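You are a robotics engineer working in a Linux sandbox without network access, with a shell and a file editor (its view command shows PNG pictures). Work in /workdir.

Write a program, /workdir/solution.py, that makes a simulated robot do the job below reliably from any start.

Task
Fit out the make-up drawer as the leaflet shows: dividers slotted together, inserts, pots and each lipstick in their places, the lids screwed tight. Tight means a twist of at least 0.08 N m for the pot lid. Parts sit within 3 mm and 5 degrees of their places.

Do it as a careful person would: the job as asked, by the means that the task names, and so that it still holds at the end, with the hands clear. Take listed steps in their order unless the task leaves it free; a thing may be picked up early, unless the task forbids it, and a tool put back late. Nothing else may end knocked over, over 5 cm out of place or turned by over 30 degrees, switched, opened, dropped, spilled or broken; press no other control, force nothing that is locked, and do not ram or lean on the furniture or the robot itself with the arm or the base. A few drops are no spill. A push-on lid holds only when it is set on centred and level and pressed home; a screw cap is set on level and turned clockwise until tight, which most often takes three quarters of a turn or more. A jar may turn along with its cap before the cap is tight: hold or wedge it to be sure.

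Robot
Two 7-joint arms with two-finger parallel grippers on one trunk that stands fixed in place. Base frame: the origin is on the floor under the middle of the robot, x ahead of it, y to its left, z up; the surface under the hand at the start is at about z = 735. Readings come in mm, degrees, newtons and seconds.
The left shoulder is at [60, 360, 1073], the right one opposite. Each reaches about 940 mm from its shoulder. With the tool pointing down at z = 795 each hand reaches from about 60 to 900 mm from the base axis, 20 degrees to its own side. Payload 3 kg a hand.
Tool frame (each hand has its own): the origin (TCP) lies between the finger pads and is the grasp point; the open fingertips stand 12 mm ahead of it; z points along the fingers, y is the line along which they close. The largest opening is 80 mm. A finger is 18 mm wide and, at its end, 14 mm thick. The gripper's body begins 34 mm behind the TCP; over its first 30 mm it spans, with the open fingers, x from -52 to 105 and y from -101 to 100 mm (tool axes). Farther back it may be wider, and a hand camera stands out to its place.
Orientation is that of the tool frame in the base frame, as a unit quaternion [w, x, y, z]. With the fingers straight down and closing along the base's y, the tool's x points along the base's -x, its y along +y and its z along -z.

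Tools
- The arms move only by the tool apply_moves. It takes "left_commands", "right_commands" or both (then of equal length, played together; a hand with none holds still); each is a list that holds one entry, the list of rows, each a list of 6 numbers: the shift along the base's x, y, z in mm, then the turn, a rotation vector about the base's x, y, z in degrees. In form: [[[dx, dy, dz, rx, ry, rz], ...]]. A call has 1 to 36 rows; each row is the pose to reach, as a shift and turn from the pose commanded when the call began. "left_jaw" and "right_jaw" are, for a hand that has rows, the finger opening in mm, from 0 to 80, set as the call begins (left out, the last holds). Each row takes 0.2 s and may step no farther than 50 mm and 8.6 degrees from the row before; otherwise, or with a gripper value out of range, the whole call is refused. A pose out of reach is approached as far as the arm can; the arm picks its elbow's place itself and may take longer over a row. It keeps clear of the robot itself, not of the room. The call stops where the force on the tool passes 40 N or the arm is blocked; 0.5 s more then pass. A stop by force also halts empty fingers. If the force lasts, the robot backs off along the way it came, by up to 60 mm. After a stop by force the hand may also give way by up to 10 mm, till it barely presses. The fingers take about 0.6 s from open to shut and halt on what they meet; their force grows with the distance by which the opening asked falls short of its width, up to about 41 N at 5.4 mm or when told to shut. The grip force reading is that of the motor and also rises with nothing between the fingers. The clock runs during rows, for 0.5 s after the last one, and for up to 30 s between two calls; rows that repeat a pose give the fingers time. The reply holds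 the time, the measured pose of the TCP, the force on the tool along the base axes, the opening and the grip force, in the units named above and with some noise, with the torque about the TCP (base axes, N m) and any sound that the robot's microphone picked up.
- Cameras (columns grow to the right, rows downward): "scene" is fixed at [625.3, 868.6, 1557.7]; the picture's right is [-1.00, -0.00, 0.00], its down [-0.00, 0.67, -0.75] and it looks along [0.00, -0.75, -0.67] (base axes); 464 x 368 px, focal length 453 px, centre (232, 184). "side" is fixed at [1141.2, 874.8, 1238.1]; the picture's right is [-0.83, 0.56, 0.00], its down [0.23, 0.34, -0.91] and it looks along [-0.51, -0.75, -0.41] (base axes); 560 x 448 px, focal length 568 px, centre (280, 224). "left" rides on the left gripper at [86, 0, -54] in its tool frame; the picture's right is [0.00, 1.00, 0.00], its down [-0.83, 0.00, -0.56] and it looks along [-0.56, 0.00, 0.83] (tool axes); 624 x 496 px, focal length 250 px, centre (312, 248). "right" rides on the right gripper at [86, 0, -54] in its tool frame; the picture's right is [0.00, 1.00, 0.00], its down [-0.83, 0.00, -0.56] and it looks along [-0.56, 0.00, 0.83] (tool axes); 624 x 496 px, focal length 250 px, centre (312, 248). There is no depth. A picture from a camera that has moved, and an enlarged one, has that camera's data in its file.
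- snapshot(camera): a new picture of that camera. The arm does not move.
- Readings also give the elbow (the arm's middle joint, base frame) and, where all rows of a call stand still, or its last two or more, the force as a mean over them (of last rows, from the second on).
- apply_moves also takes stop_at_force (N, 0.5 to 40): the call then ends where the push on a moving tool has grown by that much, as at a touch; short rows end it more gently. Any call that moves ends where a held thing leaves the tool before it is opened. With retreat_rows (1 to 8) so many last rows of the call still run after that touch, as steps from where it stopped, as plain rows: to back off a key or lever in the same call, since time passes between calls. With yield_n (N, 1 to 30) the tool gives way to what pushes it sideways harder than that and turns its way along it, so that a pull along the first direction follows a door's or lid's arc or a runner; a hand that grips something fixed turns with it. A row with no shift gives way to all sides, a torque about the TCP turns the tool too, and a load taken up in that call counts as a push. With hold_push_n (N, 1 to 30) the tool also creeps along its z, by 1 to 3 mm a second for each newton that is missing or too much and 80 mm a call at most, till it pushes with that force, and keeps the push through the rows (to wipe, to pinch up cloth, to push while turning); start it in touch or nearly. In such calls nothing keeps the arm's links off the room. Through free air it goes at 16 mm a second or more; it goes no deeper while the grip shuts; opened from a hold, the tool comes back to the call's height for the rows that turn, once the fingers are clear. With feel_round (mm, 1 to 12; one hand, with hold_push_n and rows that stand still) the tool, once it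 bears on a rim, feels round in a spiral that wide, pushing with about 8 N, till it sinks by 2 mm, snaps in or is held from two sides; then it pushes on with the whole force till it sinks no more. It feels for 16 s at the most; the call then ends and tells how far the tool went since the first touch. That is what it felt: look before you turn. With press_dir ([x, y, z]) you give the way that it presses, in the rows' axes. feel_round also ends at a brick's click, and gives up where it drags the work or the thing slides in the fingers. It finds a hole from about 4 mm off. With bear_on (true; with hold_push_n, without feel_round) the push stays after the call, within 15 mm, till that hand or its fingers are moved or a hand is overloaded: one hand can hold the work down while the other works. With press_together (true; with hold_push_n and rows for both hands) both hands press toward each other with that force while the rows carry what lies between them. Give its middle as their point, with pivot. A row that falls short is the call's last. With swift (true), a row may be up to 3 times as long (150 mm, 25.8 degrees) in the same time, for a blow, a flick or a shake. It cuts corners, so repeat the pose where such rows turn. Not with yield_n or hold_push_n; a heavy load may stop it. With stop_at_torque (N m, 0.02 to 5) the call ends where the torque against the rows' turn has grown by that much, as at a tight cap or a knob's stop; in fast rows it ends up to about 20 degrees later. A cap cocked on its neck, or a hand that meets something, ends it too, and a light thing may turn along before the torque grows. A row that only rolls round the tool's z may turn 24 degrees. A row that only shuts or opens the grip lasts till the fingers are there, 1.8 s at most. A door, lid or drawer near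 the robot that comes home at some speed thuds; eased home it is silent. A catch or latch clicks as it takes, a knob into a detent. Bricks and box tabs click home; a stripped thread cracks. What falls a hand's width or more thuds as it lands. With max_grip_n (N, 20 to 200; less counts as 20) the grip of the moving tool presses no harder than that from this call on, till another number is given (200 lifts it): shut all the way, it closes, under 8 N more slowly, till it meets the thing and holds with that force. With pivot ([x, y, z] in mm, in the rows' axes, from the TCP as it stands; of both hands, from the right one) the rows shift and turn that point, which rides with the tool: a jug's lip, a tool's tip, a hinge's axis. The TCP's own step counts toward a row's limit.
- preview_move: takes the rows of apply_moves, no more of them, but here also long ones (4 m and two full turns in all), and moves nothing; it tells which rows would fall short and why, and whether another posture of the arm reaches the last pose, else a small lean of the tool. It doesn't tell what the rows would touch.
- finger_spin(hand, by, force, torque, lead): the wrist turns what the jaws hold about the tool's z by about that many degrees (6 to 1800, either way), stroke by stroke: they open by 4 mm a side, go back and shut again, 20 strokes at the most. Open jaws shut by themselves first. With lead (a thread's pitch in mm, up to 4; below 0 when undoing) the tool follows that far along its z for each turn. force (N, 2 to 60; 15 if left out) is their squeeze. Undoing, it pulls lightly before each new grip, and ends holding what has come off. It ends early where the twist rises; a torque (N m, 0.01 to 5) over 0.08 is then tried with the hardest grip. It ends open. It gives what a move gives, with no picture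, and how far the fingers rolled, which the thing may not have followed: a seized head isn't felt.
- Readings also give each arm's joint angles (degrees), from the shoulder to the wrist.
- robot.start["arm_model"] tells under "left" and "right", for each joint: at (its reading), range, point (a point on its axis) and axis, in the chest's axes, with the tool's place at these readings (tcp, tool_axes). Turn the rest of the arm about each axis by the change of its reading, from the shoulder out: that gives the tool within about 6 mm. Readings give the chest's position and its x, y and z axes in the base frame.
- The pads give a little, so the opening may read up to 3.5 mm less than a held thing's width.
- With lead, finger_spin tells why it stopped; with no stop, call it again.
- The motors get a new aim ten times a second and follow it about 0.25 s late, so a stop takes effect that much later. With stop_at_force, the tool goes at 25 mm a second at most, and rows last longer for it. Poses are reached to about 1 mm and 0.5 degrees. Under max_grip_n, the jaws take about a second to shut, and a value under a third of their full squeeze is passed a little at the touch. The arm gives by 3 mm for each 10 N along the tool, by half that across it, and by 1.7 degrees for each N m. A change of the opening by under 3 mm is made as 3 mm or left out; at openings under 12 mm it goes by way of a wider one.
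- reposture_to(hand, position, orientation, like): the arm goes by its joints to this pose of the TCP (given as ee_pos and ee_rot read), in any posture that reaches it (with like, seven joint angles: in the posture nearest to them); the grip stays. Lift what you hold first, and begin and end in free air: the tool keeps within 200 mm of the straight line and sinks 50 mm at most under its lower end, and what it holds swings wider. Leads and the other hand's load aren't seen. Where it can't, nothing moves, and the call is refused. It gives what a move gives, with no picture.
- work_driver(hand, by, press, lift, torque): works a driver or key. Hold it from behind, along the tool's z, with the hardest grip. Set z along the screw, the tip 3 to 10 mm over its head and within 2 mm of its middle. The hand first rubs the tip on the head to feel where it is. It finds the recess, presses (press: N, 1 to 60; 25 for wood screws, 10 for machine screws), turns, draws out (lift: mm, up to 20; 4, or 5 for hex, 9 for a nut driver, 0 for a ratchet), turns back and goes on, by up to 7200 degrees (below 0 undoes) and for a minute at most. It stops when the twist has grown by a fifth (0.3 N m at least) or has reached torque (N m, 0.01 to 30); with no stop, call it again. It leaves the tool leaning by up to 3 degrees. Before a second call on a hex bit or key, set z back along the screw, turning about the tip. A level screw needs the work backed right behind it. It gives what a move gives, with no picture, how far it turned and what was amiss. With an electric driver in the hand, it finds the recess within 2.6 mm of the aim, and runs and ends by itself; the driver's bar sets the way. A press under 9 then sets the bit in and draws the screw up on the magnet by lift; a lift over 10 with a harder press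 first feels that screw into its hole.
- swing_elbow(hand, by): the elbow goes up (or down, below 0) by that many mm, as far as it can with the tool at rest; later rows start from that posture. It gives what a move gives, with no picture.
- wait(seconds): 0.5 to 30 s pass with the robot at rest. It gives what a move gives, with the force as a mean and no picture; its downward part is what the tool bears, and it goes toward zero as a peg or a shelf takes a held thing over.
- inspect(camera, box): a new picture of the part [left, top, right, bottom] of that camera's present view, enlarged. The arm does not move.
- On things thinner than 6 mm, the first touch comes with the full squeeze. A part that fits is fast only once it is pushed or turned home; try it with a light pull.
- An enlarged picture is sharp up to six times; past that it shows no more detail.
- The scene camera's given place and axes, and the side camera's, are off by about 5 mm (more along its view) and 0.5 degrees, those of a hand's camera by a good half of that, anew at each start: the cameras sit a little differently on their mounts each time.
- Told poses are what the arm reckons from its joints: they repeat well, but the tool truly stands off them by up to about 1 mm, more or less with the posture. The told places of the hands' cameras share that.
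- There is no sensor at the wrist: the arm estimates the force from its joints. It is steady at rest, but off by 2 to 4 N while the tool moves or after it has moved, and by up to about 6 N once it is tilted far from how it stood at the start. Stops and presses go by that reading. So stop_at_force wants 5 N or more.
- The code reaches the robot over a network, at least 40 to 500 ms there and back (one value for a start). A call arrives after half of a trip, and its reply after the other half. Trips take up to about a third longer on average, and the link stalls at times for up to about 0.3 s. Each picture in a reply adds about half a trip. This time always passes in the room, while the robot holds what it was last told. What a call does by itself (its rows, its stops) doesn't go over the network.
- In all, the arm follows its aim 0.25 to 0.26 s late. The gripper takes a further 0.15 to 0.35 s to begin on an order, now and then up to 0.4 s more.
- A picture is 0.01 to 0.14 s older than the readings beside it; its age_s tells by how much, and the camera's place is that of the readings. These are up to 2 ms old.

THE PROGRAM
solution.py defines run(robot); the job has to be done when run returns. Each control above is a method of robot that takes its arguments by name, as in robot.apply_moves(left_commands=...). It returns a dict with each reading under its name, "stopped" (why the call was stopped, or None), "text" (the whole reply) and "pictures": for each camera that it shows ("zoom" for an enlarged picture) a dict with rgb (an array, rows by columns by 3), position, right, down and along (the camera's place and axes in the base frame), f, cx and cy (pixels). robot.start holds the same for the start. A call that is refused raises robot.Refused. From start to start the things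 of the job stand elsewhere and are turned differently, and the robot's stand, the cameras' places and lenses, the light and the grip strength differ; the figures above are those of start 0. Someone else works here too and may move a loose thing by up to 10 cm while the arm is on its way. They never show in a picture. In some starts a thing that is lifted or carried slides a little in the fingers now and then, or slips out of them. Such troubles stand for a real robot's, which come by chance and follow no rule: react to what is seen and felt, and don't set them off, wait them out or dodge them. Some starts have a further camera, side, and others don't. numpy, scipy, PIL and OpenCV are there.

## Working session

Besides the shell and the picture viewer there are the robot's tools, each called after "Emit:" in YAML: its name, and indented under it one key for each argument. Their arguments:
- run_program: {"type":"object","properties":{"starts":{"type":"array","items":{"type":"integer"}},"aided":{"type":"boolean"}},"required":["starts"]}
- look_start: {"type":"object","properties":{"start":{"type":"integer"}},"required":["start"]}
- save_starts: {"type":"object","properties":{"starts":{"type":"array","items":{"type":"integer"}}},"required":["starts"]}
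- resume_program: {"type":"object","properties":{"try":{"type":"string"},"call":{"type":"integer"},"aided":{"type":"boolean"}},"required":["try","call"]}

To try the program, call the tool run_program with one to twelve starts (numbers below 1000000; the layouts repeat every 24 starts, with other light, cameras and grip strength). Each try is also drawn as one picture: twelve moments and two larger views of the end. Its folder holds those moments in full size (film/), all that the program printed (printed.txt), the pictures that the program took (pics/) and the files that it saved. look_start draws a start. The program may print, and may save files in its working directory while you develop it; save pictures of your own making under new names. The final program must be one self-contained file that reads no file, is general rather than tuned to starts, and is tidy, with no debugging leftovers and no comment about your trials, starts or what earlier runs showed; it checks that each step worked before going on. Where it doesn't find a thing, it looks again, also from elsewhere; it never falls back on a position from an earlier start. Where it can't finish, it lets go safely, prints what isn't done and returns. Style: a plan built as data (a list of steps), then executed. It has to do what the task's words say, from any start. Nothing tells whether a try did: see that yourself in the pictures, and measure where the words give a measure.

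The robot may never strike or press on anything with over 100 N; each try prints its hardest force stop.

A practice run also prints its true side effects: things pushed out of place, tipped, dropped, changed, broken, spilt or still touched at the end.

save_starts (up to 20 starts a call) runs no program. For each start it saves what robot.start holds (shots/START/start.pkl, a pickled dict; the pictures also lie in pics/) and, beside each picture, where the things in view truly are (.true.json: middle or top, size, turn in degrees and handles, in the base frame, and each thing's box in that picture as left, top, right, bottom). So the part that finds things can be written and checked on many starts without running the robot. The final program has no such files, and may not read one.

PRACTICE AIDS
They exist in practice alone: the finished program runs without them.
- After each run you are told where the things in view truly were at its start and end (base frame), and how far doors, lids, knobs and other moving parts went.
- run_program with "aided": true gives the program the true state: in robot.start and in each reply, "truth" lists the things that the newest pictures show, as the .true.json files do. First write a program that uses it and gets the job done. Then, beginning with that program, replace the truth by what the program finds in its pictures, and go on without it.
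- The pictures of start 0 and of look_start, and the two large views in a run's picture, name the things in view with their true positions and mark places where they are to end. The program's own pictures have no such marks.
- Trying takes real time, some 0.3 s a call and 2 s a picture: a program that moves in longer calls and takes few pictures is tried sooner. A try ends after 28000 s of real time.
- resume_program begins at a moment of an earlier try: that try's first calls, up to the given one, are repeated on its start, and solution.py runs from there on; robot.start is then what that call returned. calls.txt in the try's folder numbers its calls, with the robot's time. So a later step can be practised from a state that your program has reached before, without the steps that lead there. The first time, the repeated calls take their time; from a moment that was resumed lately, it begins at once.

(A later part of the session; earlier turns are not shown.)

```bash
cd /workdir; cat t35.py; echo ------; cat t36.py; echo ------; cat t37.py; echo -----; cat t38.py; echo ----; cat x_dev.py; echo ----; cat x_run.py; echo ---; cat rep.sh; cat mk.py; cat mkres.py; cat sub.py; cat show.py; cat dev.py
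```

```text
"""collect in-hand sightings -> tmp/inhand.pkl"""
from dev import *; S=load(); import re
out=[]
for run in sys.argv[1:]:
    d,view,scene=load_rec(S,run)
    L=open(f'runs/{run}/log.txt').read().splitlines()
    first={}
    for l in L:
        m=re.match(r'\[(\d+)/(\d+)\] load',l)
        if not m: continue
        n=int(m[2]); call=int(m[1]); idx=[i for i in (n-2,n-1) if d['rec'][i]['call']>=call-1]
        st=d['rec'][n-1]['state']; k=[i for i,t in enumerate(st['things']) if isinstance(t[2],str)][0]
        key=(k,st['things'][k][0]); g=first.setdefault(key,st['gripped'][k])
        out.append(dict(run=run,idx=idx,k=k,name=st['things'][k][0],gripped=g,state=st,recs=[{a:b for a,b in d['rec'][i].items() if a!='state'} for i in idx]))
pickle.dump(out,open('tmp/inhand.pkl','wb')); from collections import Counter; print(Counter(o['name'] for o in out))
------
"""in-hand fit under assumed slides: errors against the consensus"""
from dev import *; S=load(); load_rec(S,'045_start15'); S.log=lambda *a:None
import time,collections
A=pickle.load(open('tmp/inhand.pkl','rb')); pat=sys.argv[1]; stride=int(sys.argv[2])
A=[a for a in A if pat in a['name']][::stride]
slides=[(0,0,0),(0,3,0),(0,6,0),(1,9,4),(0,1,6),(-1,3,-6)]
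res=collections.defaultdict(list); bad=[]; t0=time.time()
for a in A:
    V=[]
    for r in a['recs']:
        r=dict(r); r['rgb']=cv2.imdecode(r['jpg'],1); V.append(mkview(S,r))
    sc=S.restore(S.Job,None,a['state']); t=sc.things[a['k']]; arm=t.carrier; arm.pose=V[-1].tool
    pitch=S.pitch_of(np.linalg.inv(a['gripped'])); t.way=S.Way(arm,S.Grip(None,None,0,0,pitch,0))
    pivot=np.linalg.inv(S.tool_pose(0,0,0,0,pitch))
    ref=None; foot=t.shape.corners[t.shape.corners[:,2]<1]
    for sl in slides:
        t.gripped=pivot@S.twist([sl[0],0,sl[1],0,sl[2],0])@np.linalg.inv(pivot)@a['gripped']
        try: sc.sight_load(arm,t,V,*([9] if ref is None else []))
        except S.Trouble: pass
        if ref is None:
            ref=t.pose; sc.sight_load(arm,t,V)
        e=abs(S.apply(np.linalg.inv(ref)@t.pose,foot)-foot).max(0); res[sl].append((e[:2].max(),e[2]))
        if e[:2].max()>1 or e[2]>2: bad.append((a['run'],a['idx'],sl,e.round(1)))
for sl,e in res.items():
    e=np.array(e); print(sl,len(e),'xy med %.2f p90 %.2f >1: %d'%(np.median(e[:,0]),np.percentile(e[:,0],90),(e[:,0]>1).sum()),' z med %.2f >2: %d'%(np.median(e[:,1]),(e[:,1]>2).sum()))
print(round(time.time()-t0),'s')
if len(sys.argv)>3:
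    for b in bad: print(b)
------
"""dump hypotheses (score, contrast, error) for in-hand fits"""
from dev import *; S=load(); load_rec(S,'045_start15'); S.log=lambda *a:None
from _sol import *
import time,collections
A=pickle.load(open('tmp/inhand.pkl','rb'))
def contrast(shape,pose,views,others):
    G=[]
    for v in views:
        p=Probe(v,shape,pose,1.0,others)
        if p.count:
            off=abs(np.arange(-p.half-1,p.half+2)*p.step[:,None])
            G.append(np.c_[[(p.strength*np.exp(-(off/np.hypot(w*p.scale,1)[:,None])**2)).max(1) for w in (.5,.9)]].T)
    G=np.vstack(G) if G else np.zeros((1,2))
    return [float((G[:,j]/(G[:,j]+k)).mean()) for j in (0,1) for k in (3,8,16)]
slides=[(0,0,0),(0,3,0),(0,6,0),(1,9,4),(0,1,6),(-1,3,-6)]
out=[]; cnt=collections.Counter()
for a in A:
    cnt[a['name']]+=1
    if 'lipstick' not in a['name'] or 'stand' in a['name']:
        if cnt[a['name']]%{'lid':5,'pot':3,'short divider':4,'long divider':4}.get(a['name'],2): continue
    V=[]
    for r in a['recs']:
        r=dict(r); r['rgb']=cv2.imdecode(r['jpg'],1); V.append(mkview(S,r))
    sc=S.restore(S.Job,None,a['state']); t=sc.things[a['k']]; arm=t.carrier; arm.pose=V[-1].tool
    pitch=S.pitch_of(inv(a['gripped'])); lp=inv(S.tool_pose(0,0,0,0,pitch)); pivot=arm.pose@lp
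    foot=t.shape.corners[t.shape.corners[:,2]<1]; others=sc.bodies(t); ref=None
    sigma = [1, 0.7, 0.3, 0.2, 0.2, 0.5] if t.kind in DIVIDERS else [1, 0.7, 0.7, 0.5, 1, 2]
    for sl in slides:
        start=arm.pose@lp@twist([sl[0],0,sl[1],0,sl[2],0])@inv(lp)@a['gripped']
        F=[fit(t.shape,start,V,sigma,[2,t.kind not in DIVIDERS,0,0,0,0],pivot,others)]
        F+=[fit(t.shape, pivot @ frame(z=-down) @ inv(pivot) @ start, V, np.add(sigma, [0, 0, 2, 0, 2, 0]),[0, 1, 3, 0, 8, 0], pivot, others) for down in (-2, 2, 7, 12)]
        if ref is None: ref=F[0].pose
        rows=[]
        for f in F:
            e=abs(apply(inv(ref)@f.pose,foot)-foot).max(0); m=abs(apply(inv(F[0].pose)@f.pose,foot)-foot).max()
            rows.append([e[:2].max(),e[2],m,f.score,f.count]+contrast(t.shape,f.pose,V,others))
        out.append((a['name'],sl,np.array(rows)))
pickle.dump(out,open('tmp/hyp.pkl','wb'))
-----
import pickle,numpy as np,collections
H=pickle.load(open('/workdir/tmp/hyp.pkl','rb'))
def ev(name,pick):
    r=collections.defaultdict(lambda:[0,0,0,0])
    for n,sl,R in H:
        g='lip' if 'lipstick' in n and 'stand' not in n else 'div' if 'divider' in n else 'lid' if n=='lid' else 'box'
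        k=pick(R); bad=R[k,0]>1 or R[k,1]>2; j=2*(sl!=(0,0,0)); r[g][j]+=bad; r[g][j+1]+=1
    print('%-22s'%name,'  '.join('%s %d/%d %d/%d'%(g,*v) for g,v in sorted(r.items())))
def rule(f,doubt):
    def pick(R):
        s=f(R); k=1+s[1:].argmax(); return k if s[k]>s[0]+doubt else 0
    return pick
ev('oracle',lambda R:(R[:,0]+R[:,1]/2).argmin())
for d in (.04,.08,.12): ev(f'score {d}',rule(lambda R:R[:,3],d))
for c in range(5,11):
    for d in (0.02,.05,.08): ev(f'logc{c} {d}',rule(lambda R:np.log(R[:,c]),d))
for c in (6,7,9,10):
    for d in (.06,.12,.18): ev(f'both{c} {d}',rule(lambda R:np.log(R[:,c]*R[:,3]+1e-6),d))
----
import resource, pickle, time, traceback, base64
LOG=open('log.txt','w'); REC=[]; CALLS=[0]
def log(*a):
    f=lambda x: np.array2string(np.asarray(x,float),precision=2,suppress_small=True,max_line_width=200) if isinstance(x,(np.ndarray,float,np.floating)) else str(x)
    LOG.write(f'[{CALLS[0]}/{len(REC)}] '+' '.join(f(x) for x in a)+'\n'); LOG.flush()
class Counting:
    def __init__(s,r): s._r=r; s.start=r.start; s.Refused=r.Refused
    def __getattr__(s,n):
        g=getattr(s._r,n)
        def call(**k):
            CALLS[0]+=1; r=g(**k)
            if not isinstance(r,dict): return r
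            if r.get('stopped') and 'as was asked' not in str(r['stopped']): log('   stopped:',str(r['stopped'])[:160])
            for key in r:
                if 'sound' in key or 'heard' in key: log('   sound:',r[key])
            s.last=r
            for line in str(r['text'] if isinstance(r,dict) else '').splitlines():
                if any(w in line.lower() for w in ('sound','heard','microphone','crack','thud','click')): log('   TEXT:',line[:200])
            return r
        return call
SCENE=[None]
def state_of(sc):
    idx=lambda c: c.side if isinstance(c,Arm) else sc.things.index(c) if c in sc.things else None
    return dict(things=[(t.kind.name,t.local,idx(t.carrier)) for t in sc.things],gripped=[getattr(t,'gripped',None) for t in sc.things],done=[(a.__name__,p) for a,p in getattr(sc,'done',())],parts={n:sc.things.index(t) for n,t in getattr(sc,'parts',{}).items() if t in sc.things},extra={k:getattr(sc,k,None) for k in ('table','rack_home')},arms=[dict(mount=a.mount,white=a.white,camera=a.camera,shoulder=a.shoulder,roll_range=a.roll_range,pose=a.pose,width=a.width) for a in sc.arms])
_look=Arm.look
def look(self,points=None):
    v=_look(self,points)
    REC.append(dict(jpg=cv2.imencode('.jpg',v.rgb,[1,97])[1],told=v.told,pose=v.pose,white=v.white,f=v.focal,centre=v.centre,tool=self.pose,width=self.width,side=self.side,call=CALLS[0],state=state_of(SCENE[0]) if SCENE[0] else None)); return v
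Arm.look=look
MARKS={}
def mark(sc,name): MARKS[name]=(CALLS[0],state_of(sc)); log('== mark',name)
def restore(cls,robot,st):
    sc=cls.__new__(cls); sc.robot=robot; sc.arms=[]; sc.things=[]
    for side,d in zip(('left','right'),st['arms']):
        a=Arm.__new__(Arm); a.robot=robot; a.side=side; a.sign=1 if side=='left' else -1; a.__dict__.update(d); a.parking=tool_pose(346,525*a.sign,1100,0); a.easy_joints=[10,-17,8,135,3,62,17]
        if robot is not None:
            r=robot.wait(seconds=0.5); a.note(r); a.lens=View(robot.snapshot(camera=side)['pictures'][side])
        sc.arms.append(a)
    K={k.name:k for k in globals().values() if isinstance(k,Kind)}
    for n,l,c in st['things']: sc.add(K[n],l)
    for t,(n,l,c) in zip(sc.things,st['things']):
        t.carrier=None if c is None else sc.arms[c=='right'] if isinstance(c,str) else sc.things[c]; t.local=l
    one=lambda k: next((t for t in sc.things if t.kind is k),None)
    sc.drawer,sc.leaflet,sc.rack=one(DRAWER),one(LEAFLET),one(RACK)
    sc.seats={s.part:s.place.pose for s in PLAN if s.action is Job.fit_in}; sc.missing=[]; sc.parts={n:sc.things[i] for n,i in st.get('parts',{}).items()}; sc.__dict__.update(st.get('extra',{}))
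    for t,g in zip(sc.things,st.get('gripped',[])): t.gripped=g
    sc.done={(getattr(Job,a),p) for a,p in st.get('done',[])}
    return sc
def dump(): pickle.dump(dict(rec=REC,marks=MARKS),open('rec.pkl','wb'))
----
def run(robot):
    t0=time.time(); G=globals(); left=[]
    try:
        job=restore(Job,Counting(robot),STATE) if 'STATE' in G else Job(Counting(robot)); SCENE[0]=job
        attempts=[0]*len(PLAN)
        if 'STATE' in G and not job.done: job.done={(s.action,s.part) for s in PLAN[:FIRST]}
        while True:
            left=[k for k,step in enumerate(PLAN[:G.get('LAST',99)]) if (step.action,step.part) not in job.done]
            ready=[k for k in left if attempts[k]<G.get("TRIES",8) and all(part in job.parts for part in PLAN[k].needs)]
            if not ready: break
            n=ready[0]; attempts[n]+=1
            if attempts[n]==1: mark(job,f's{n}')
            log('#### STEP',n,PLAN[n].part,PLAN[n].action.__name__,'cpu',round(time.process_time()),'MB',resource.getrusage(0).ru_maxrss//1024,round(time.time()-t0))
            job.attempt(PLAN[n])
        mark(job,'end')
        for arm in job.arms: job.park(arm)
    except Exception: log(traceback.format_exc()); print('CRASH')
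    print('left',left,'calls',CALLS[0],'pics',len(REC),'time',round(time.time()-t0),'cpu',round(time.process_time()),'MB',resource.getrusage(0).ru_maxrss//1024); dump()
---
#!/bin/bash
# rep.sh RUNPREFIX: short report of each log
for d in runs/$1_start*; do echo "== $d $(grep -c RETRY $d/log.txt) retries, $(grep -c SLID $d/log.txt) slid"; grep -E "TROUBLE|UNWIND|LET GO|\] sought|chain|stopped|TEXT|Trace|Error|relay|nudge" $d/log.txt | sed 's/; the commanded pose.*//; s/(the readings.*//; s/ in rack.*//' | cut -c1-${2:-150} | head -${3:-30}; done
#!/usr/bin/env python3
"""build solution.py: src (+ optional dev tail)"""
import sys,glob
src=''.join(open(f).read() for f in sorted(glob.glob('/workdir/src/*.py')))
for t in sys.argv[1:]: src+='\n\n'+open(t).read()
open('/workdir/solution.py','w').write(src); compile(src,'solution.py','exec'); print(len(src.splitlines()),'lines')
"""mkres.py run step [last] [tail]: solution.py that restores the state before a step; prints the call to resume from"""
import sys,pickle,base64,subprocess
run,n=sys.argv[1],sys.argv[2]; rest=sys.argv[3:]
d=pickle.load(open(f'/workdir/runs/{run}/rec.pkl','rb')); call,st=d['marks']['s'+n if n.isdigit() else n]
last=[f'LAST={a}\n' for a in rest if a.isdigit()]; tail=[a for a in rest if not a.isdigit()] or ['/workdir/x_run.py']
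open('/workdir/tmp/_state.py','w').write(f'STATE=pickle.loads(base64.b64decode({base64.b64encode(pickle.dumps(st))!r}))\nCALLS[0]={call}\nFIRST={n if n.isdigit() else 0}\n'+''.join(last))
subprocess.run(['python3','/workdir/mk.py','/workdir/x_dev.py','/workdir/tmp/_state.py']+tail); print('resume',run,'call',call)
def sub(path,*pairs):
    path='/workdir/src/'+path if '/' not in path else path
    s=open(path).read()
    for a,b in zip(pairs[::2],pairs[1::2]):
        assert a in s,(path,a); s=s.replace(a,b)
    open(path,'w').write(s)
def swap(path,start,end,new):
    """replace from marker start up to (not including) marker end (None: to the end)"""
    path='/workdir/src/'+path; s=open(path).read(); i=s.index(start); j=len(s) if end is None else s.index(end,i+1)
    open(path,'w').write(s[:i]+new+s[j:])
"""show.py run scale names i j k ... : pictures i with the state known at that picture"""
from dev import *; S=load()
from mont import montage
run,scale,names=sys.argv[1],float(sys.argv[2]),sys.argv[3]
d,view,scene=load_rec(S,run)
ims=[]
for a in sys.argv[4:]:
    i=int(a); v=view(i); im=draw(S,scene(i),v,None if names=='all' else names.split(',')); cv2.putText(im,a,(5,20),0,.7,(0,255,255),2); ims.append(im)
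montage(ims,2 if len(ims)<5 else 3,'/workdir/tmp/a.png',scale)
import glob,sys,pickle,os
def load(upto='z'):
    src=''.join(open(f).read() for f in sorted(glob.glob('/workdir/src/*.py')) if os.path.basename(f)[0]<=upto)
    open('/workdir/tmp/_sol.py','w').write(src)
    sys.path.insert(0,'/workdir/tmp'); import _sol; return _sol
import numpy as np, cv2
np.set_printoptions(precision=2,suppress=True,linewidth=200)
def overlay(S,view,items,others=()):
    im=np.ascontiguousarray(view.rgb[...,::-1]).copy()
    for shape,pose in items:
        pr=S.Probe(view,shape,pose,1.0,others)
        if not pr.count: continue
        m,ok=pr.peaks(1.0)
        for uv,mm,o,sc in zip(pr.uv,m,ok,pr.scale):
            cv2.circle(im,tuple((uv*16).round().astype(int)),12,(0,255,0) if o and abs(mm/sc)<np.hypot(.45,.5/sc) else (0,0,255),-1,cv2.LINE_AA,4)
    return im
def load_views(S,path):
    out=[]
    for d in pickle.load(open(path,'rb')):
        T=d['told']; v=S.View(dict(rgb=d['rgb'],position=T[:3,3],right=T[:3,0],down=T[:3,1],along=T[:3,2],f=d['f'],cx=d['centre'][0]+.5,cy=d['centre'][1]+.5)); v.blockers=[(S.hand_shape(d['width']),d['tool'])]
        v.side=d['side']; out.append(v)
    return out
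def calib(S,V,s,quiet=True):
    D=S.spot_drawer(S.View(pickle.load(open(f'/workdir/shots/{s%24}/start.pkl','rb'))['pictures']['scene'])).pose
    D=S.levelled(D,735)
    for side in ('left','right'):
        W=[v for v in V if v.side==side]
        if not W: continue
        f,m=S.calibrate(W,D)
        if not quiet: print(s,side,len(W),f.pose[:3,3],round(S.yaw_of(f.pose),2),round(f.score,2),S.untwist(m))
        D=f.pose; w=S.white_of(W,D)
        for v in W: v.white=w
    return D
def mkview(S,d):
    T=d['told']; v=S.View(dict(rgb=d['rgb'],position=T[:3,3],right=T[:3,0],down=T[:3,1],along=T[:3,2],f=d['f'],cx=d['centre'][0]+.5,cy=d['centre'][1]+.5),None,d['white'])
    v.pose=d['pose']; v.blockers=[(S.hand_shape(d['width']),d['tool'])]; v.tool=d['tool']; return v
def load_survey(S,path):
    d=pickle.load(open(path,'rb')); return [mkview(S,x) for x in d['views']],d['drawer'],d['leaflet']
def load_rec(S,run):
    ns=S.__dict__
    if 'restore' not in ns:
        cwd=os.getcwd(); os.chdir('/workdir/tmp'); exec(open('/workdir/x_dev.py').read(),ns); os.chdir(cwd)
        ns['log']=lambda *a: print(*[np.round(x,2) if isinstance(x,(np.ndarray,float)) else x for x in a])
    d=pickle.load(open(f'/workdir/runs/{run}/rec.pkl','rb'))
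    def view(i):
        r=dict(d['rec'][i]); r['rgb']=cv2.imdecode(r['jpg'],1); v=mkview(S,r); v.side=r['side']; return v
    def scene(i):
        st=d['rec'][i]['state'] if isinstance(i,int) else d['marks'][i][1]
        return S.restore(getattr(S,'Job',S.Handler),None,st)
    return d,view,scene
def draw(S,sc,v,names=None):
    im=np.ascontiguousarray(v.rgb[...,::-1]).copy()
    for t in sc.things:
        if names and not any(n in t.kind.name for n in names): continue
        pr=S.Probe(v,t.shape,t.pose,1.0,sc.bodies(t))
        if not pr.count: continue
        m,ok=pr.peaks(1.0)
        for uv,mm,o,s_ in zip(pr.uv,m,ok,pr.scale):
            cv2.circle(im,tuple((uv*16).round().astype(int)),14,(0,255,0) if o and abs(mm/s_)<np.hypot(.45,.5/s_) else (0,0,255),-1,cv2.LINE_AA,4)
    return im
```

```bash
cd /workdir; grep -h "SLID" runs/04[5-7]*/log.txt | cut -c1-260 | head -70; nproc; free -g; df -h /workdir | tail -1
```

```text
[376/143] load SLID [ 0.66 -0.46  0.31 -0.28  0.73  1.12] 0.82 [ 0.93 -0.49  0.42 -0.24  1.65  0.89] 0.91 100 16.4
[437/169] load SLID [ 0.12 -0.26  0.27  0.14  0.72  0.02] 0.77 [ 0.54 -0.27  0.35  0.13  1.8  -0.  ] 0.93 74 16.4
[340/126] load SLID [-0.11 -0.58  0.16  0.04  0.08 -0.4 ] 0.84 [-0.76 -0.62  0.27  0.06 -0.72 -0.67] 0.93 118 16.2
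[416/164] load SLID [ 0.43 -0.62  0.17  0.02  0.35 -0.17] 0.76 [ 0.65 -0.58 -4.12  0.04 -1.77  0.05] 0.93 74 16.5
[419/166] load SLID [-0.17 -0.02 -0.03  0.04  0.06 -0.01] 0.86 [ 0.28 -0.05  4.45 -0.09  3.93 -0.62] 0.96 74 16.5
[425/170] load SLID [-0.25 -0.04  0.12 -0.1  -0.   -0.31] 0.81 [ 0.89  0.03 -4.11  0.02 -0.13  0.06] 0.93 69 16.2
[428/172] load SLID [ 0.62 -0.    0.88  0.03  0.27 -0.44] 0.74 [-0.38 -0.34  3.71  0.05  2.9  -1.53] 0.99 101 16.2
[433/174] load SLID [-0.29  0.    0.23 -0.25 -0.59 -1.43] 0.86 [ 0.43 -0.17 -3.66  0.15 -2.05 -0.92] 0.95 111 16.2
[439/178] load SLID [ 0.2  -0.02  0.14 -0.02  0.54  0.11] 0.87 [-0.06  0.07  3.61 -0.32  2.33 -0.89] 0.95 103 16.2
[442/180] load SLID [-0.29  0.07  0.18 -0.06 -0.46 -0.32] 0.85 [ 0.52  0.1  -3.65  0.01 -1.96  0.19] 0.95 93 16.2
[445/182] load SLID [ 0.27 -0.07  0.   -0.01  0.32 -1.05] 0.91 [-0.13 -0.02  3.56 -0.1   2.09 -0.27] 0.99 97 16.2
[453/186] load SLID [-0.2   0.03  0.13  0.02 -0.36 -0.32] 0.88 [ 0.4  -0.02 -3.65  0.03 -2.41 -0.96] 0.96 113 16.2
[95/30] load SLID [-2.05  0.71  0.05  0.17 -0.1   0.36] 0.74 [-0.55  0.67  1.04  0.16 -5.07  0.33] 0.9 152 3.6
[107/38] load SLID [-1.23 -0.3   0.03  0.25  0.06 -0.28] 0.86 [-0.14 -0.3   0.26  0.25 -2.51 -0.31] 0.96 276 3.6
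[244/90] load SLID [ 0.06  0.29  0.06  0.13  0.06 -0.07] 0.86 [-0.03  0.28  0.67  0.05  0.09 -0.07] 0.96 218 3.6
[441/172] load SLID [ 0.06  0.23  0.06 -0.2   0.77 -0.11] 0.88 [-0.69  0.3   0.22 -0.29 -0.92  0.01] 0.97 126 16.7
[101/34] load SLID [-0.95  0.57  0.3   0.18  0.05  0.13] 0.82 [-0.48  0.67  4.28  0.11  2.69  0.14] 0.94 173 3.5
[120/45] load SLID [ 0.15  0.38  0.41  0.1  -0.45  0.4 ] 0.69 [ 0.31  0.32 -1.12  0.13 -6.69  0.31] 0.88 323 3.5
[129/50] load SLID [ 0.75 -0.12 -0.23  0.05 -0.06 -0.02] 0.72 [ 0.26 -0.29 -4.07  0.13 -7.26 -0.23] 0.83 284 3.5
[264/110] load SLID [-1.47  0.42  0.08  0.32  0.03 -0.11] 0.9 [-0.28  0.35 -2.29  0.3   1.44 -0.14] 0.98 239 3.5
[183/66] load SLID [-0.92  0.18  0.02  0.09 -0.    0.25] 0.81 0.63 [-0.07  0.09  3.9   0.12  4.07  0.22] 0.99 0.66 112 3.5
[186/68] load SLID [ 0.55 -0.15 -0.03  0.01  0.12  0.01] 0.92 0.67 [ 0.38 -0.34 -4.16  0.1   1.31 -0.13] 0.98 0.68 228 3.5
[193/73] load SLID [-0.22  0.22  0.02  0.04  0.01  0.06] 0.82 0.62 [ 0.47  0.06  1.51  0.01  7.05 -0.11] 0.93 0.67 126 3.5
[196/75] load SLID [-0.09 -0.05  0.01  0.04  0.07 -0.11] 1. 0.71 [-0.18 -0.11 -2.21  0.08  0.71 -0.14] 1. 0.72 246 3.5
[855/318] load SLID [-2.26 -0.35  1.2   0.01 -2.24 -0.12] 0.8 0.45 [-1.07 -0.39  1.48  0.01  0.67 -0.09] 0.96 0.55 101 38.4
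[150/54] load SLID [-0.08 -0.17 -0.16  0.12  0.06  0.03] 0.76 0.56 [ 0.55 -0.16  0.32  0.1   4.75  0.09] 0.98 0.66 186 3.3
[153/56] load SLID [ 0.1  -0.03 -0.19  0.1  -0.03  0.01] 0.97 0.64 [ 0.1  -0.03 -0.23  0.1  -0.04  0.01] 0.97 0.64 374 3.3
[557/229] load SLID [-2.44 -0.18 -1.21  0.15 -1.46  0.01] 0.76 0.6 [-0.5  -0.08 -4.34  0.13 -0.33 -0.01] 0.98 0.68 414 30.4
[138/48] load SLID [-0.03  0.03 -0.02  0.15 -0.03  0.12] 0.88 0.57 [-1.21  0.16  5.67  0.09 -6.73  0.27] 0.9 0.64 132 3.5
[152/57] load SLID [ 0.41 -0.11  0.62  0.16  0.12 -0.19] 0.92 0.61 [ 0.45 -0.14 -2.89  0.29 -3.22 -0.16] 0.97 0.63 264 3.5
[169/68] load SLID [-1.2   0.   -0.25  0.17 -0.05 -0.03] 0.93 0.64 [-0.03 -0.   -1.43  0.2   0.35 -0.03] 1. 0.65 272 3.5
[189/81] load SLID [-0.89  0.01 -0.05  0.09 -0.    0.04] 0.82 0.6 [0.31 0.01 1.09 0.07 1.53 0.04] 0.95 0.66 134 3.5
[219/79] load SLID [-1.67 -0.25 -0.02 -0.01 -0.01 -0.03] 0.9 0.62 [-1.31 -0.18 -7.38  0.01  8.24  0.05] 0.94 0.68 114 3.3
[125/44] load SLID [-2.24  0.41  0.23 -0.01 -0.12 -0.03] 0.72 0.49 [-2.07  0.39  1.66 -0.01 -4.13 -0.09] 0.87 0.57 134 3.6
[135/51] load SLID [ 0.86  0.07  0.32 -0.01 -0.2   0.09] 0.85 0.51 [ 0.02  0.09 -0.68 -0.02 -2.94  0.04] 0.88 0.58 131 3.6
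[143/57] load SLID [-0.56 -0.04  0.13 -0.03  0.02  0.03] 0.82 0.5 [-0.02 -0.03 -0.12 -0.02 -0.15  0.02] 0.83 0.54 264 3.6
[145/58] load SLID [ 0.82 -0.02  0.24 -0.01 -0.03 -0.05] 0.81 0.48 [ 0.68 -0.01 -0.38 -0.02 -3.07 -0.07] 0.9 0.54 128 3.6
[208/82] load SLID [-1.78  0.49  0.09 -0.01 -0.09 -0.13] 0.85 0.59 [-1.13  0.48  1.32 -0.01  0.35 -0.11] 0.9 0.63 192 3.6
[238/92] load SLID [-1.38  0.5   0.06 -0.02  0.02 -0.05] 0.84 0.54 [-0.47  0.51  1.77 -0.02 -1.85 -0.04] 0.88 0.58 182 3.6
[242/94] load SLID [-0.18  0.03  0.02 -0.   -0.04 -0.02] 0.92 0.62 [-0.94  0.06 -1.08 -0.03  1.4   0.04] 0.92 0.66 181 3.6
[251/99] load SLID [ 0.86 -0.14 -0.06 -0.04 -0.17  0.12] 0.84 0.62 [ 1.17 -0.06 -2.68 -0.05 -7.7  -0.04] 0.99 0.71 147 3.6
[915/349] load SLID [-0.93  0.64  1.24 -0.11 -2.71 -0.1 ] 0.83 0.48 [-0.22  0.52  1.61  0.07  0.76 -0.02] 0.97 0.54 107 39.
[104/36] load SLID [-1.55  0.19  0.21 -0.02 -0.28  0.06] 0.78 0.55 [-0.68  0.06 -0.08 -0.16 -2.49 -0.06] 0.95 0.6 162 3.5
[137/48] load SLID [ 0.01  0.08 -0.24 -0.12  0.03 -0.02] 0.71 0.52 [ 0.56  0.14  0.65 -0.12  3.16 -0.05] 0.87 0.6 180 3.5
[140/50] load SLID [ 0.01 -0.05 -0.05 -0.26  0.07  0.05] 0.86 0.53 [-0.5  -0.05 -0.43 -0.34  1.88  0.09] 0.96 0.56 368 3.5
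[387/149] load SLID [-0.75 -0.16 -0.6   0.01  0.99 -0.29] 0.91 0.63 [-0.67 -0.16 -0.48  0.06  2.47 -0.26] 0.83 0.63 184 16.3
[556/173] load SLID [-1.21  1.05 -0.26 -0.04 -0.82 -0.35] 0.54 0.3 [ 2.66 -0.17 -7.08  0.06 -9.89 -0.17] 0.74 0.56 165 16.3
[611/181] load SLID [ 0.45  0.08 -0.28 -0.1  -0.66 -0.17] 0.91 0.68 [ 0.77  0.06 -0.56 -0.1  -0.94 -0.17] 0.9 0.68 120 16.6
[634/187] load SLID [-0.3  -0.07 -0.42 -0.17 -0.1  -0.49] 0.94 0.61 [ 0.23 -0.01 -0.7  -0.21  0.33 -0.31] 0.92 0.63 163 16.6
[685/205] load SLID [ 0.55 -0.09  0.19  0.04 -0.9   0.15] 0.9 0.7 [ 0.31 -0.11  0.28  0.05 -0.89  0.09] 0.91 0.7 144 16.3
[711/211] load SLID [ 0.46  0.37 -0.6   0.86 -0.05 -1.06] 0.92 0.63 [ 0.84  0.39 -0.87  0.86  0.2  -0.94] 0.91 0.63 170 16.6
[223/83] load SLID [ 0.46  0.24 -0.04 -0.    0.06  0.09] 0.99 0.67 [-2.53 -0.13 -3.97  0.    2.87 -0.18] 0.87 0.72 140 3.5
[148/51] load SLID [-0.73  0.22  0.4   0.    0.04 -0.02] 0.8 0.52 [-0.48  0.21  2.16  0.    2.14  0.02] 0.85 0.55 284 3.7
[357/135] load SLID [-0.59 -2.1  -0.22  0.15 -0.26  0.11] 0.67 0.41 [-0.52  2.14 -0.26  0.18 -0.25  0.08] 0.95 0.64 664 57.
[210/73] load SLID [-0.36  0.09 -0.1   0.01  0.13 -0.21] 0.99 0.58 [-0.19  0.14 -3.84 -0.02  0.86 -0.19] 0.99 0.62 212 3.2
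[203/73] load SLID [-0.07  0.31 -0.01 -0.   -0.02  0.  ] 0.96 0.73 [-0.98  0.31 -1.83 -0.02  2.12  0.01] 0.95 0.77 171 3.5
[170/61] load SLID [ 1.91  0.26  0.02 -0.    0.09  0.01] 1. 0.63 [ 0.68  0.26  0.17 -0.    1.78  0.01] 1. 0.7 172 3.4
[444/173] load SLID [-0.1  -1.09  0.52 -0.37  0.22 -2.22] 0.9 0.63 [-0.56 -1.24  0.71 -0.46 -0.1  -3.77] 1. 0.67 174 16.5
2
               total        used        free      shared  buff/cache   available
Mem:               3           0           3           0           0           3
Swap:              0           0           0
/dev/vda        252G  7.4G   74G  10% /
```

```bash
cd /workdir; for d in runs/04[5-7]_start*; do echo -n "$d: "; awk '/#### STEP/{s=$4} /RETRY/{printf "%s ", s} /TROUBLE/{printf "T%s ", s}' $d/log.txt; echo; done; awk -F'[][/]' '$2>=110 && $2<=200' runs/047_start23/log.txt | cut -c1-200
```

```text
runs/045_start15: T8 
runs/045_start16: 11 11 T13 17 17 
runs/045_start17: 1 
runs/045_start18: 1 1 1 
runs/046_start19: 3 3 T29 T29 
runs/046_start20: 
runs/046_start21: 
runs/046_start22: 
runs/046_start23: 
runs/046_start24: 
runs/046_start28: 
runs/046_start29: 
runs/046_start30: 2 T29 
runs/046_start31: 2 2 2 2 T2 
runs/046_start33: 
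runs/046_start34: 
runs/047_start21: T4 T4 T4 T11 
runs/047_start22: 1 1 1 4 
runs/047_start23: 2 T9 T9 T9 T9 T9 T10 
runs/047_start24: T4 T4 T4 T4 T4 T4 T4 T4 T5 
runs/047_start28: T8 
runs/047_start29: T4 
runs/047_start33: T4 T4 T4 T4 T4 
runs/047_start34: 
[111/36] pressed 0.29
[114/38] host drawer [ 0.17  0.66 -0.36 -0.46 -0.11 -0.1 ] 0.94 1429
[114/38] check long divider [-0.25  0.21  0.55 -0.01  0.04  0.11] 0.92 302
[114/38] == mark s2
[114/38] #### STEP 2 front long divider fit_in cpu 36 MB 334 200
[115/38] way long divider left cost 5.56 at [-45.    0.   23.3] pitch 0 stretch [706, 585] 13. 13 6.
[117/39] host rack [-0.   -0.    0.14 -0.18 -0.03 -0.08] 0.9 1064
[117/39] relook long divider [-0.14  0.05  0.   -0.   -0.   -0.  ] 0.89 307
[118/40]   watch []
[120/41] host rack [-0.1   0.26  0.14 -0.11  0.02  0.01] 0.92 845
[120/41] relook long divider [ 0.03  0.05 -0.   -0.   -0.    0.02] 0.93 273
[122/41] grip long divider [-0.09  0.28 -0.79  0.26 -0.31 -0.39]
[128/43] load  [-0.38  0.    0.01 -0.41  0.03 -0.03] 0.89 0.66 360 3.5
[128/43] host drawer [-0.22 -0.11  0.36 -0.46 -0.02  0.01] 0.86 1748
[132/45] load  [-0.37  0.22  0.04 -0.26  0.02  0.07] 0.93 0.6 360 3.5
[132/45] host drawer [-0.14  0.15  0.02 -0.38 -0.01 -0.01] 0.85 1508
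[132/45] miss [0.02 0.46 1.92]
[135/47] load  [-0.43  0.22  0.07 -0.27  0.05  0.07] 0.93 0.6 360 3.5
[135/47] host drawer [ 0.16 -0.1   0.45 -0.4  -0.02  0.01] 0.86 1501
[135/47] miss [0.19 0.41 0.81]
[137/48] load SLID [ 0.01  0.08 -0.24 -0.12  0.03 -0.02] 0.71 0.52 [ 0.56  0.14  0.65 -0.12  3.16 -0.05] 0.87 0.6 180 3.5
[137/48] RETRY
[140/50] load SLID [ 0.01 -0.05 -0.05 -0.26  0.07  0.05] 0.86 0.53 [-0.5  -0.05 -0.43 -0.34  1.88  0.09] 0.96 0.56 368 3.5
[142/52] load  [ 0.01  0.04 -0.05 -0.25 -0.03  0.08] 0.96 0.57 376 3.5
[142/52] host drawer [-0.3  -0.13  0.33 -0.4   0.   -0.01] 0.86 1512
[142/52] miss [ 2.72  0.85 11.69]
[145/54] load  [-0.02 -0.21 -0.11 -0.3  -0.01 -0.09] 0.88 0.63 379 3.5
[145/54] host drawer [-0.45 -0.38 -0.03 -0.1  -0.11  0.06] 0.64 1609
[145/54] miss [0.91 0.51 0.73]
[148/56] load  [-0.02 -0.07 -0.01 -0.33  0.02 -0.03] 0.91 0.64 378 3.5
[148/56] host drawer [ 0.44  0.34  0.25 -0.35  0.01 -0.07] 0.85 1600
[148/56] miss [0.57 1.14 0.82]
[151/58] load  [-0.01  0.01 -0.08 -0.28 -0.02  0.03] 0.98 0.65 378 3.5
[151/58] host drawer [ 0.11  0.35  0.13 -0.34  0.   -0.  ] 0.86 1586
[151/58] miss [0.2  1.3  0.75]
[154/60] load  [ 0.02  0.07 -0.05 -0.24  0.01  0.06] 0.97 0.63 378 3.5
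[154/60] host drawer [ 0.03 -0.03 -0.03 -0.34  0.01 -0.  ] 0.85 1605
[154/60] miss [0.01 0.73 0.7 ]
[157/62] load  [-0.02  0.04 -0.11 -0.25 -0.    0.06] 0.97 0.62 379 3.5
[157/62] host drawer [ 0.05 -0.02  0.06 -0.32  0.01  0.01] 0.86 1597
[157/62] miss [0.22 0.87 1.22]
[160/63] load  [-0.08 -0.   -0.02 -0.17  0.04  0.05] 0.88 0.57 176 3.5
[161/63] down -0.61 [-0.71  0.05  5.39  0.31  0.33  0.16] [-1.1  1.2  0.9]
[167/63] pressed -0.24
[170/65] host drawer [-0.14  0.01  0.03 -0.5  -0.01  0.04] 0.87 1997
[170/65] check long divider [-0.06  0.04 -0.12 -0.    0.09  0.07] 0.92 308
[170/65] == mark s3
[170/65] #### STEP 3 left short divider fit_in cpu 41 MB 334 254
[171/65] way short divider left cost 1.75 at [-12.    0.   23.3] pitch 0 stretch [672, 611] 13. 13 15.
[173/66] host rack [ 0.05  0.35  0.36 -0.01  0.08  0.05] 0.87 852
[173/66] relook short divider [-0.09 -0.1   0.   -0.   -0.    0.01] 1. 152
[174/67]   watch []
[176/68] host rack [-0.05  0.04  0.32 -0.09  0.05  0.04] 0.95 691
[176/68] relook short divider [-0.04 -0.04  0.   -0.   -0.    0.03] 0.95 149
[177/68] grip short divider [ 0.53  0.48 -0.07 -0.25  0.15  0.08]
[184/70] load  [-0.47  0.17  0.06 -0.35 -0.03  0.02] 0.98 0.76 230 3.5
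[184/70] host drawer [ 0.49  0.16  0.19 -0.09 -0.06  0.13] 0.82 1755
[188/72] load  [-0.43  0.17  0.08 -0.35  0.02 -0.02] 0.96 0.76 230 3.5
[188/72] host drawer [-0.1  -0.11  0.03 -0.12 -0.05  0.01] 0.83 1552
[188/72] miss [0.08 0.33 0.64]
[190/73] load  [-1.16  0.19  0.04 -0.17  0.    0.09] 0.95 0.74 100 3.5
[191/73] down -0.47 [-0.93  0.02 14.53  0.3   0.26  0.05] [-0.7  0.9  1.5]
[197/73] pressed 0.03
[200/75] host drawer [ 0.   -0.14  0.06 -0.17 -0.08 -0.07] 0.87 2157
[200/75] check short divider [-0.   -0.01  0.27  0.    0.02 -0.05] 1. 128
[200/75] == mark s4
[200/75] #### STEP 4 middle short divider fit_in cpu 42 MB 334 278
```

```bash
cd /workdir; f(){ echo "=== $1"; awk -v s="$2" '/#### STEP/{on=($4==s)} on' runs/$1/log.txt | grep -vE "watch|host rack|relook|== mark" | sed 's/; the commanded.*//' | cut -c1-170 | head -${3:-40}; }; f 045_start18 1 44; f 047_start22 1 44
```

```text
=== 045_start18
[74/22] #### STEP 1 back long divider fit_in 79
[77/22] way long divider left cost 3.2 at [-45.    0.   23.3] pitch 0 stretch [518, 465] 13. 13 0.
[83/25] grip long divider [-0.3   0.24 -0.14 -0.08 -0.11 -0.02]
[89/27] load  [-0.07  0.46  0.25  0.27 -0.07 -0.04] 0.92 [-0.09  0.47  0.38  0.27 -0.12 -0.04] 0.94 358 3.5
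[89/27] host drawer [ 1.52 -2.27 -0.35 -0.06 -0.01  0.05] 0.9 1168
[93/29] load  [-0.18  0.77  0.4   0.23  0.07  0.38] 0.9 [-0.16  0.82  5.43  0.14  0.22  0.37] 0.9 364 3.5
[93/29] host drawer [-0.16  0.09 -0.56 -0.07  0.01 -0.01] 0.95 962
[93/29] miss [0.66 1.13 0.74]
[96/31] load  [-0.25  0.44  0.39  0.27  0.05 -0.01] 0.92 [-0.22  0.46  0.63  0.24  0.27  0.  ] 0.93 363 3.5
[96/31] host drawer [ 0.14 -0.21 -0.23 -0.04 -0.01  0.01] 0.95 969
[96/31] miss [0.96 2.45 1.72]
[99/33] load  [-0.17  0.63  0.34  0.26  0.06  0.16] 0.94 [-0.33  0.73  3.94  0.16  1.74  0.12] 0.89 358 3.5
[99/33] host drawer [-0.04 -0.   -0.33 -0.04  0.01 -0.01] 0.95 966
[99/33] miss [0.02 0.35 1.3 ]
[101/34] load SLID [-0.95  0.57  0.3   0.18  0.05  0.13] 0.82 [-0.48  0.67  4.28  0.11  2.69  0.14] 0.94 173 3.5
[102/34] down 3.01 [-1.22  1.94  3.01  0.07  2.55  0.11] [0.4 1.9 0.2]
[102/34] RETRY
[105/36] load  [ 0.57  0.11 -0.25  0.11 -0.06  0.25] 0.82 [ 0.09  0.09 -1.29  0.15 -2.04  0.23] 0.87 370 3.5
[105/36] host drawer [ 0.16 -0.37 -0.29 -0.07 -0.01  0.01] 0.94 995
[105/36] miss [ 1.12  1.43 10.01]
[108/38] load  [-0.07 -0.19  0.17  0.09  0.05 -0.15] 0.9 [ 0.36 -0.23 -3.75  0.23 -1.87 -0.16] 0.91 352 3.5
[108/38] host drawer [-0.18  0.19 -0.42 -0.03 -0.01 -0.01] 0.95 949
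[108/38] miss [0.49 2.42 0.28]
[111/40] load  [-0.05 -0.19  0.01  0.06 -0.06 -0.2 ] 0.87 [ 0.4  -0.27 -3.71  0.21 -2.08 -0.16] 0.9 362 3.5
[111/40] host drawer [-0.05  0.18 -0.32 -0.04 -0.02  0.01] 0.95 930
[111/40] miss [0.34 1.19 0.1 ]
[114/42] load  [-0.02 -0.04  0.14  0.14 -0.07 -0.02] 0.88 [ 0.41 -0.08 -3.74  0.26 -2.15 -0.03] 0.9 362 3.5
[114/42] host drawer [-0.04 -0.13 -0.18 -0.06 -0.02 -0.02] 0.94 932
[114/42] miss [0.28 0.39 0.03]
[116/43] load  [-0.21 -0.08  0.13  0.08 -0.05 -0.02] 0.89 [ 0.55 -0.13 -3.19  0.13 -5.1  -0.04] 0.96 168 3.5
[117/43] down 14.15 [-0.61  1.58 14.15  0.11  0.41  0.26] [1.2 1.9 1.6]
[117/43] RETRY
[120/45] load SLID [ 0.15  0.38  0.41  0.1  -0.45  0.4 ] 0.69 [ 0.31  0.32 -1.12  0.13 -6.69  0.31] 0.88 323 3.5
[120/45] host drawer [ 0.69 -0.33 -0.26 -0.06 -0.01 -0.08] 0.94 1021
[120/45] miss [ 2.84  0.48 23.05]
[123/47] load  [ 0.12 -0.26  0.14  0.1  -0.05 -0.23] 0.92 [ 0.02 -0.27 -1.12  0.16 -3.61 -0.14] 0.95 314 3.5
[123/47] host drawer [ 0.12  0.27 -0.14 -0.04  0.01 -0.  ] 0.96 1018
[123/47] miss [0.25 0.21 1.16]
[125/48] load  [-0.08 -0.5  -0.1   0.06 -0.17 -0.53] 0.91 [-0.27 -0.51 -2.59  0.11 -2.45 -0.48] 0.91 153 3.5
[126/48] down 18.22 [ 0.89 -0.33 18.22  0.11 -0.35 -0.33] [1.2 1.6 2.8]
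[126/48] RETRY
[129/50] load SLID [ 0.75 -0.12 -0.23  0.05 -0.06 -0.02] 0.72 [ 0.26 -0.29 -4.07  0.13 -7.26 -0.23] 0.83 284 3.5
[129/50] host drawer [-0.07  0.05 -0.27 -0.03 -0.    0.03] 0.95 1044
[129/50] miss [ 3.05  0.75 19.52]
=== 047_start22
[77/22] #### STEP 1 back long divider fit_in cpu 34 MB 334 154
[77/22] shift rack [ -0. -16.   0.  -0.   0.  24.]
[79/22] way short divider left cost 4.1 at [-12.92   0.    25.11] pitch 14 stretch [661] 13. None None
[85/25] grip short divider [-0.51 -0.35 -0.5   0.02 -0.01  0.45]
[91/26] way long divider left cost 5.12 at [-45.46   0.    24.31] pitch 7 stretch [693, 652] 13. 13 0.
[97/29] grip long divider [-0.35  0.06 -0.07  0.21 -0.21 -0.07]
[103/31] load  [-0.31  0.34  0.1  -0.05 -0.03 -0.02] 0.87 0.52 318 3.4
[103/31] host drawer [-2.04 -1.71 -0.38  0.04  0.23  0.07] 0.91 1236
[107/33] load  [-0.14  0.45  0.15 -0.03  0.02 -0.04] 0.95 0.51 322 3.4
[107/33] host drawer [ 0.21 -0.05 -0.21  0.05  0.22  0.01] 0.86 1077
[107/33] miss [1.18 1.31 0.68]
[110/35] load  [-0.18  0.43  0.21 -0.05  0.02 -0.06] 0.91 0.52 324 3.4
[110/35] host drawer [-0.2  -0.14 -0.45  0.06  0.24 -0.01] 0.86 1052
[110/35] miss [0.17 1.28 0.83]
[113/37] load  [-0.16  0.46  0.19 -0.04  0.   -0.06] 0.92 0.52 320 3.4
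[113/37] host drawer [ 0.24  0.1  -0.34  0.06  0.24  0.01] 0.86 1043
[113/37] miss [0.21 1.06 0.76]
[116/39] load  [-0.21  0.43  0.18 -0.05 -0.01 -0.08] 0.94 0.52 320 3.4
[116/39] host drawer [-0.15  0.14 -0.26  0.05  0.25 -0.  ] 0.85 1036
[116/39] miss [0.11 1.26 0.86]
[119/41] load  [-0.12  0.43  0.2  -0.05  0.02 -0.04] 0.92 0.53 324 3.4
[119/41] host drawer [-0.04 -0.03 -0.36  0.06  0.24  0.01] 0.89 1043
[119/41] miss [0.03 0.85 0.81]
[122/43] load  [-0.18  0.46  0.18 -0.05 -0.01 -0.04] 0.92 0.52 323 3.4
[122/43] host drawer [-0.13 -0.12 -0.16  0.05  0.23 -0.  ] 0.86 1056
[122/43] miss [0.03 0.85 0.83]
[125/44] load SLID [-2.24  0.41  0.23 -0.01 -0.12 -0.03] 0.72 0.49 [-2.07  0.39  1.66 -0.01 -4.13 -0.09] 0.87 0.57 134 3.6
[125/44] RETRY
[128/46] load  [-0.32 -0.04  0.2  -0.04 -0.1  -0.03] 0.83 0.52 282 3.6
[130/48] load  [-0.37 -0.05  0.26 -0.05 -0.02 -0.03] 0.84 0.52 302 3.6
[130/48] host drawer [ 0.28 -0.02 -0.45  0.05  0.21 -0.02] 0.85 1109
[130/48] miss [ 1.48  1.26 17.1 ]
[133/50] load  [-0.4  -0.02  0.25 -0.   -0.04  0.01] 0.8 0.55 286 3.6
[133/50] host drawer [ 0.1   0.03 -0.16  0.07  0.27 -0.  ] 0.9 982
[133/50] miss [0.39 0.51 1.44]
[135/51] load SLID [ 0.86  0.07  0.32 -0.01 -0.2   0.09] 0.85 0.51 [ 0.02  0.09 -0.68 -0.02 -2.94  0.04] 0.88 0.58 131 3.6
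[135/51] RETRY
[138/53] load  [-0.29  0.05  0.04 -0.02  0.    0.04] 0.92 0.59 265 3.6
[140/55] load  [-0.34  0.05  0.03 -0.02 -0.01  0.03] 0.92 0.58 264 3.6
[140/55] host drawer [ 0.44  0.15 -0.5   0.06  0.27 -0.09] 0.9 1093
[140/55] miss [ 1.23  0.36 11.28]
[143/57] load SLID [-0.56 -0.04  0.13 -0.03  0.02  0.03] 0.82 0.5 [-0.02 -0.03 -0.12 -0.02 -0.15  0.02] 0.83 0.54 264 3.6
[143/57] host drawer [-0.11 -0.17 -0.37  0.08  0.21 -0.01] 0.93 1110
[143/57] miss [0.09 0.51 0.47]
```

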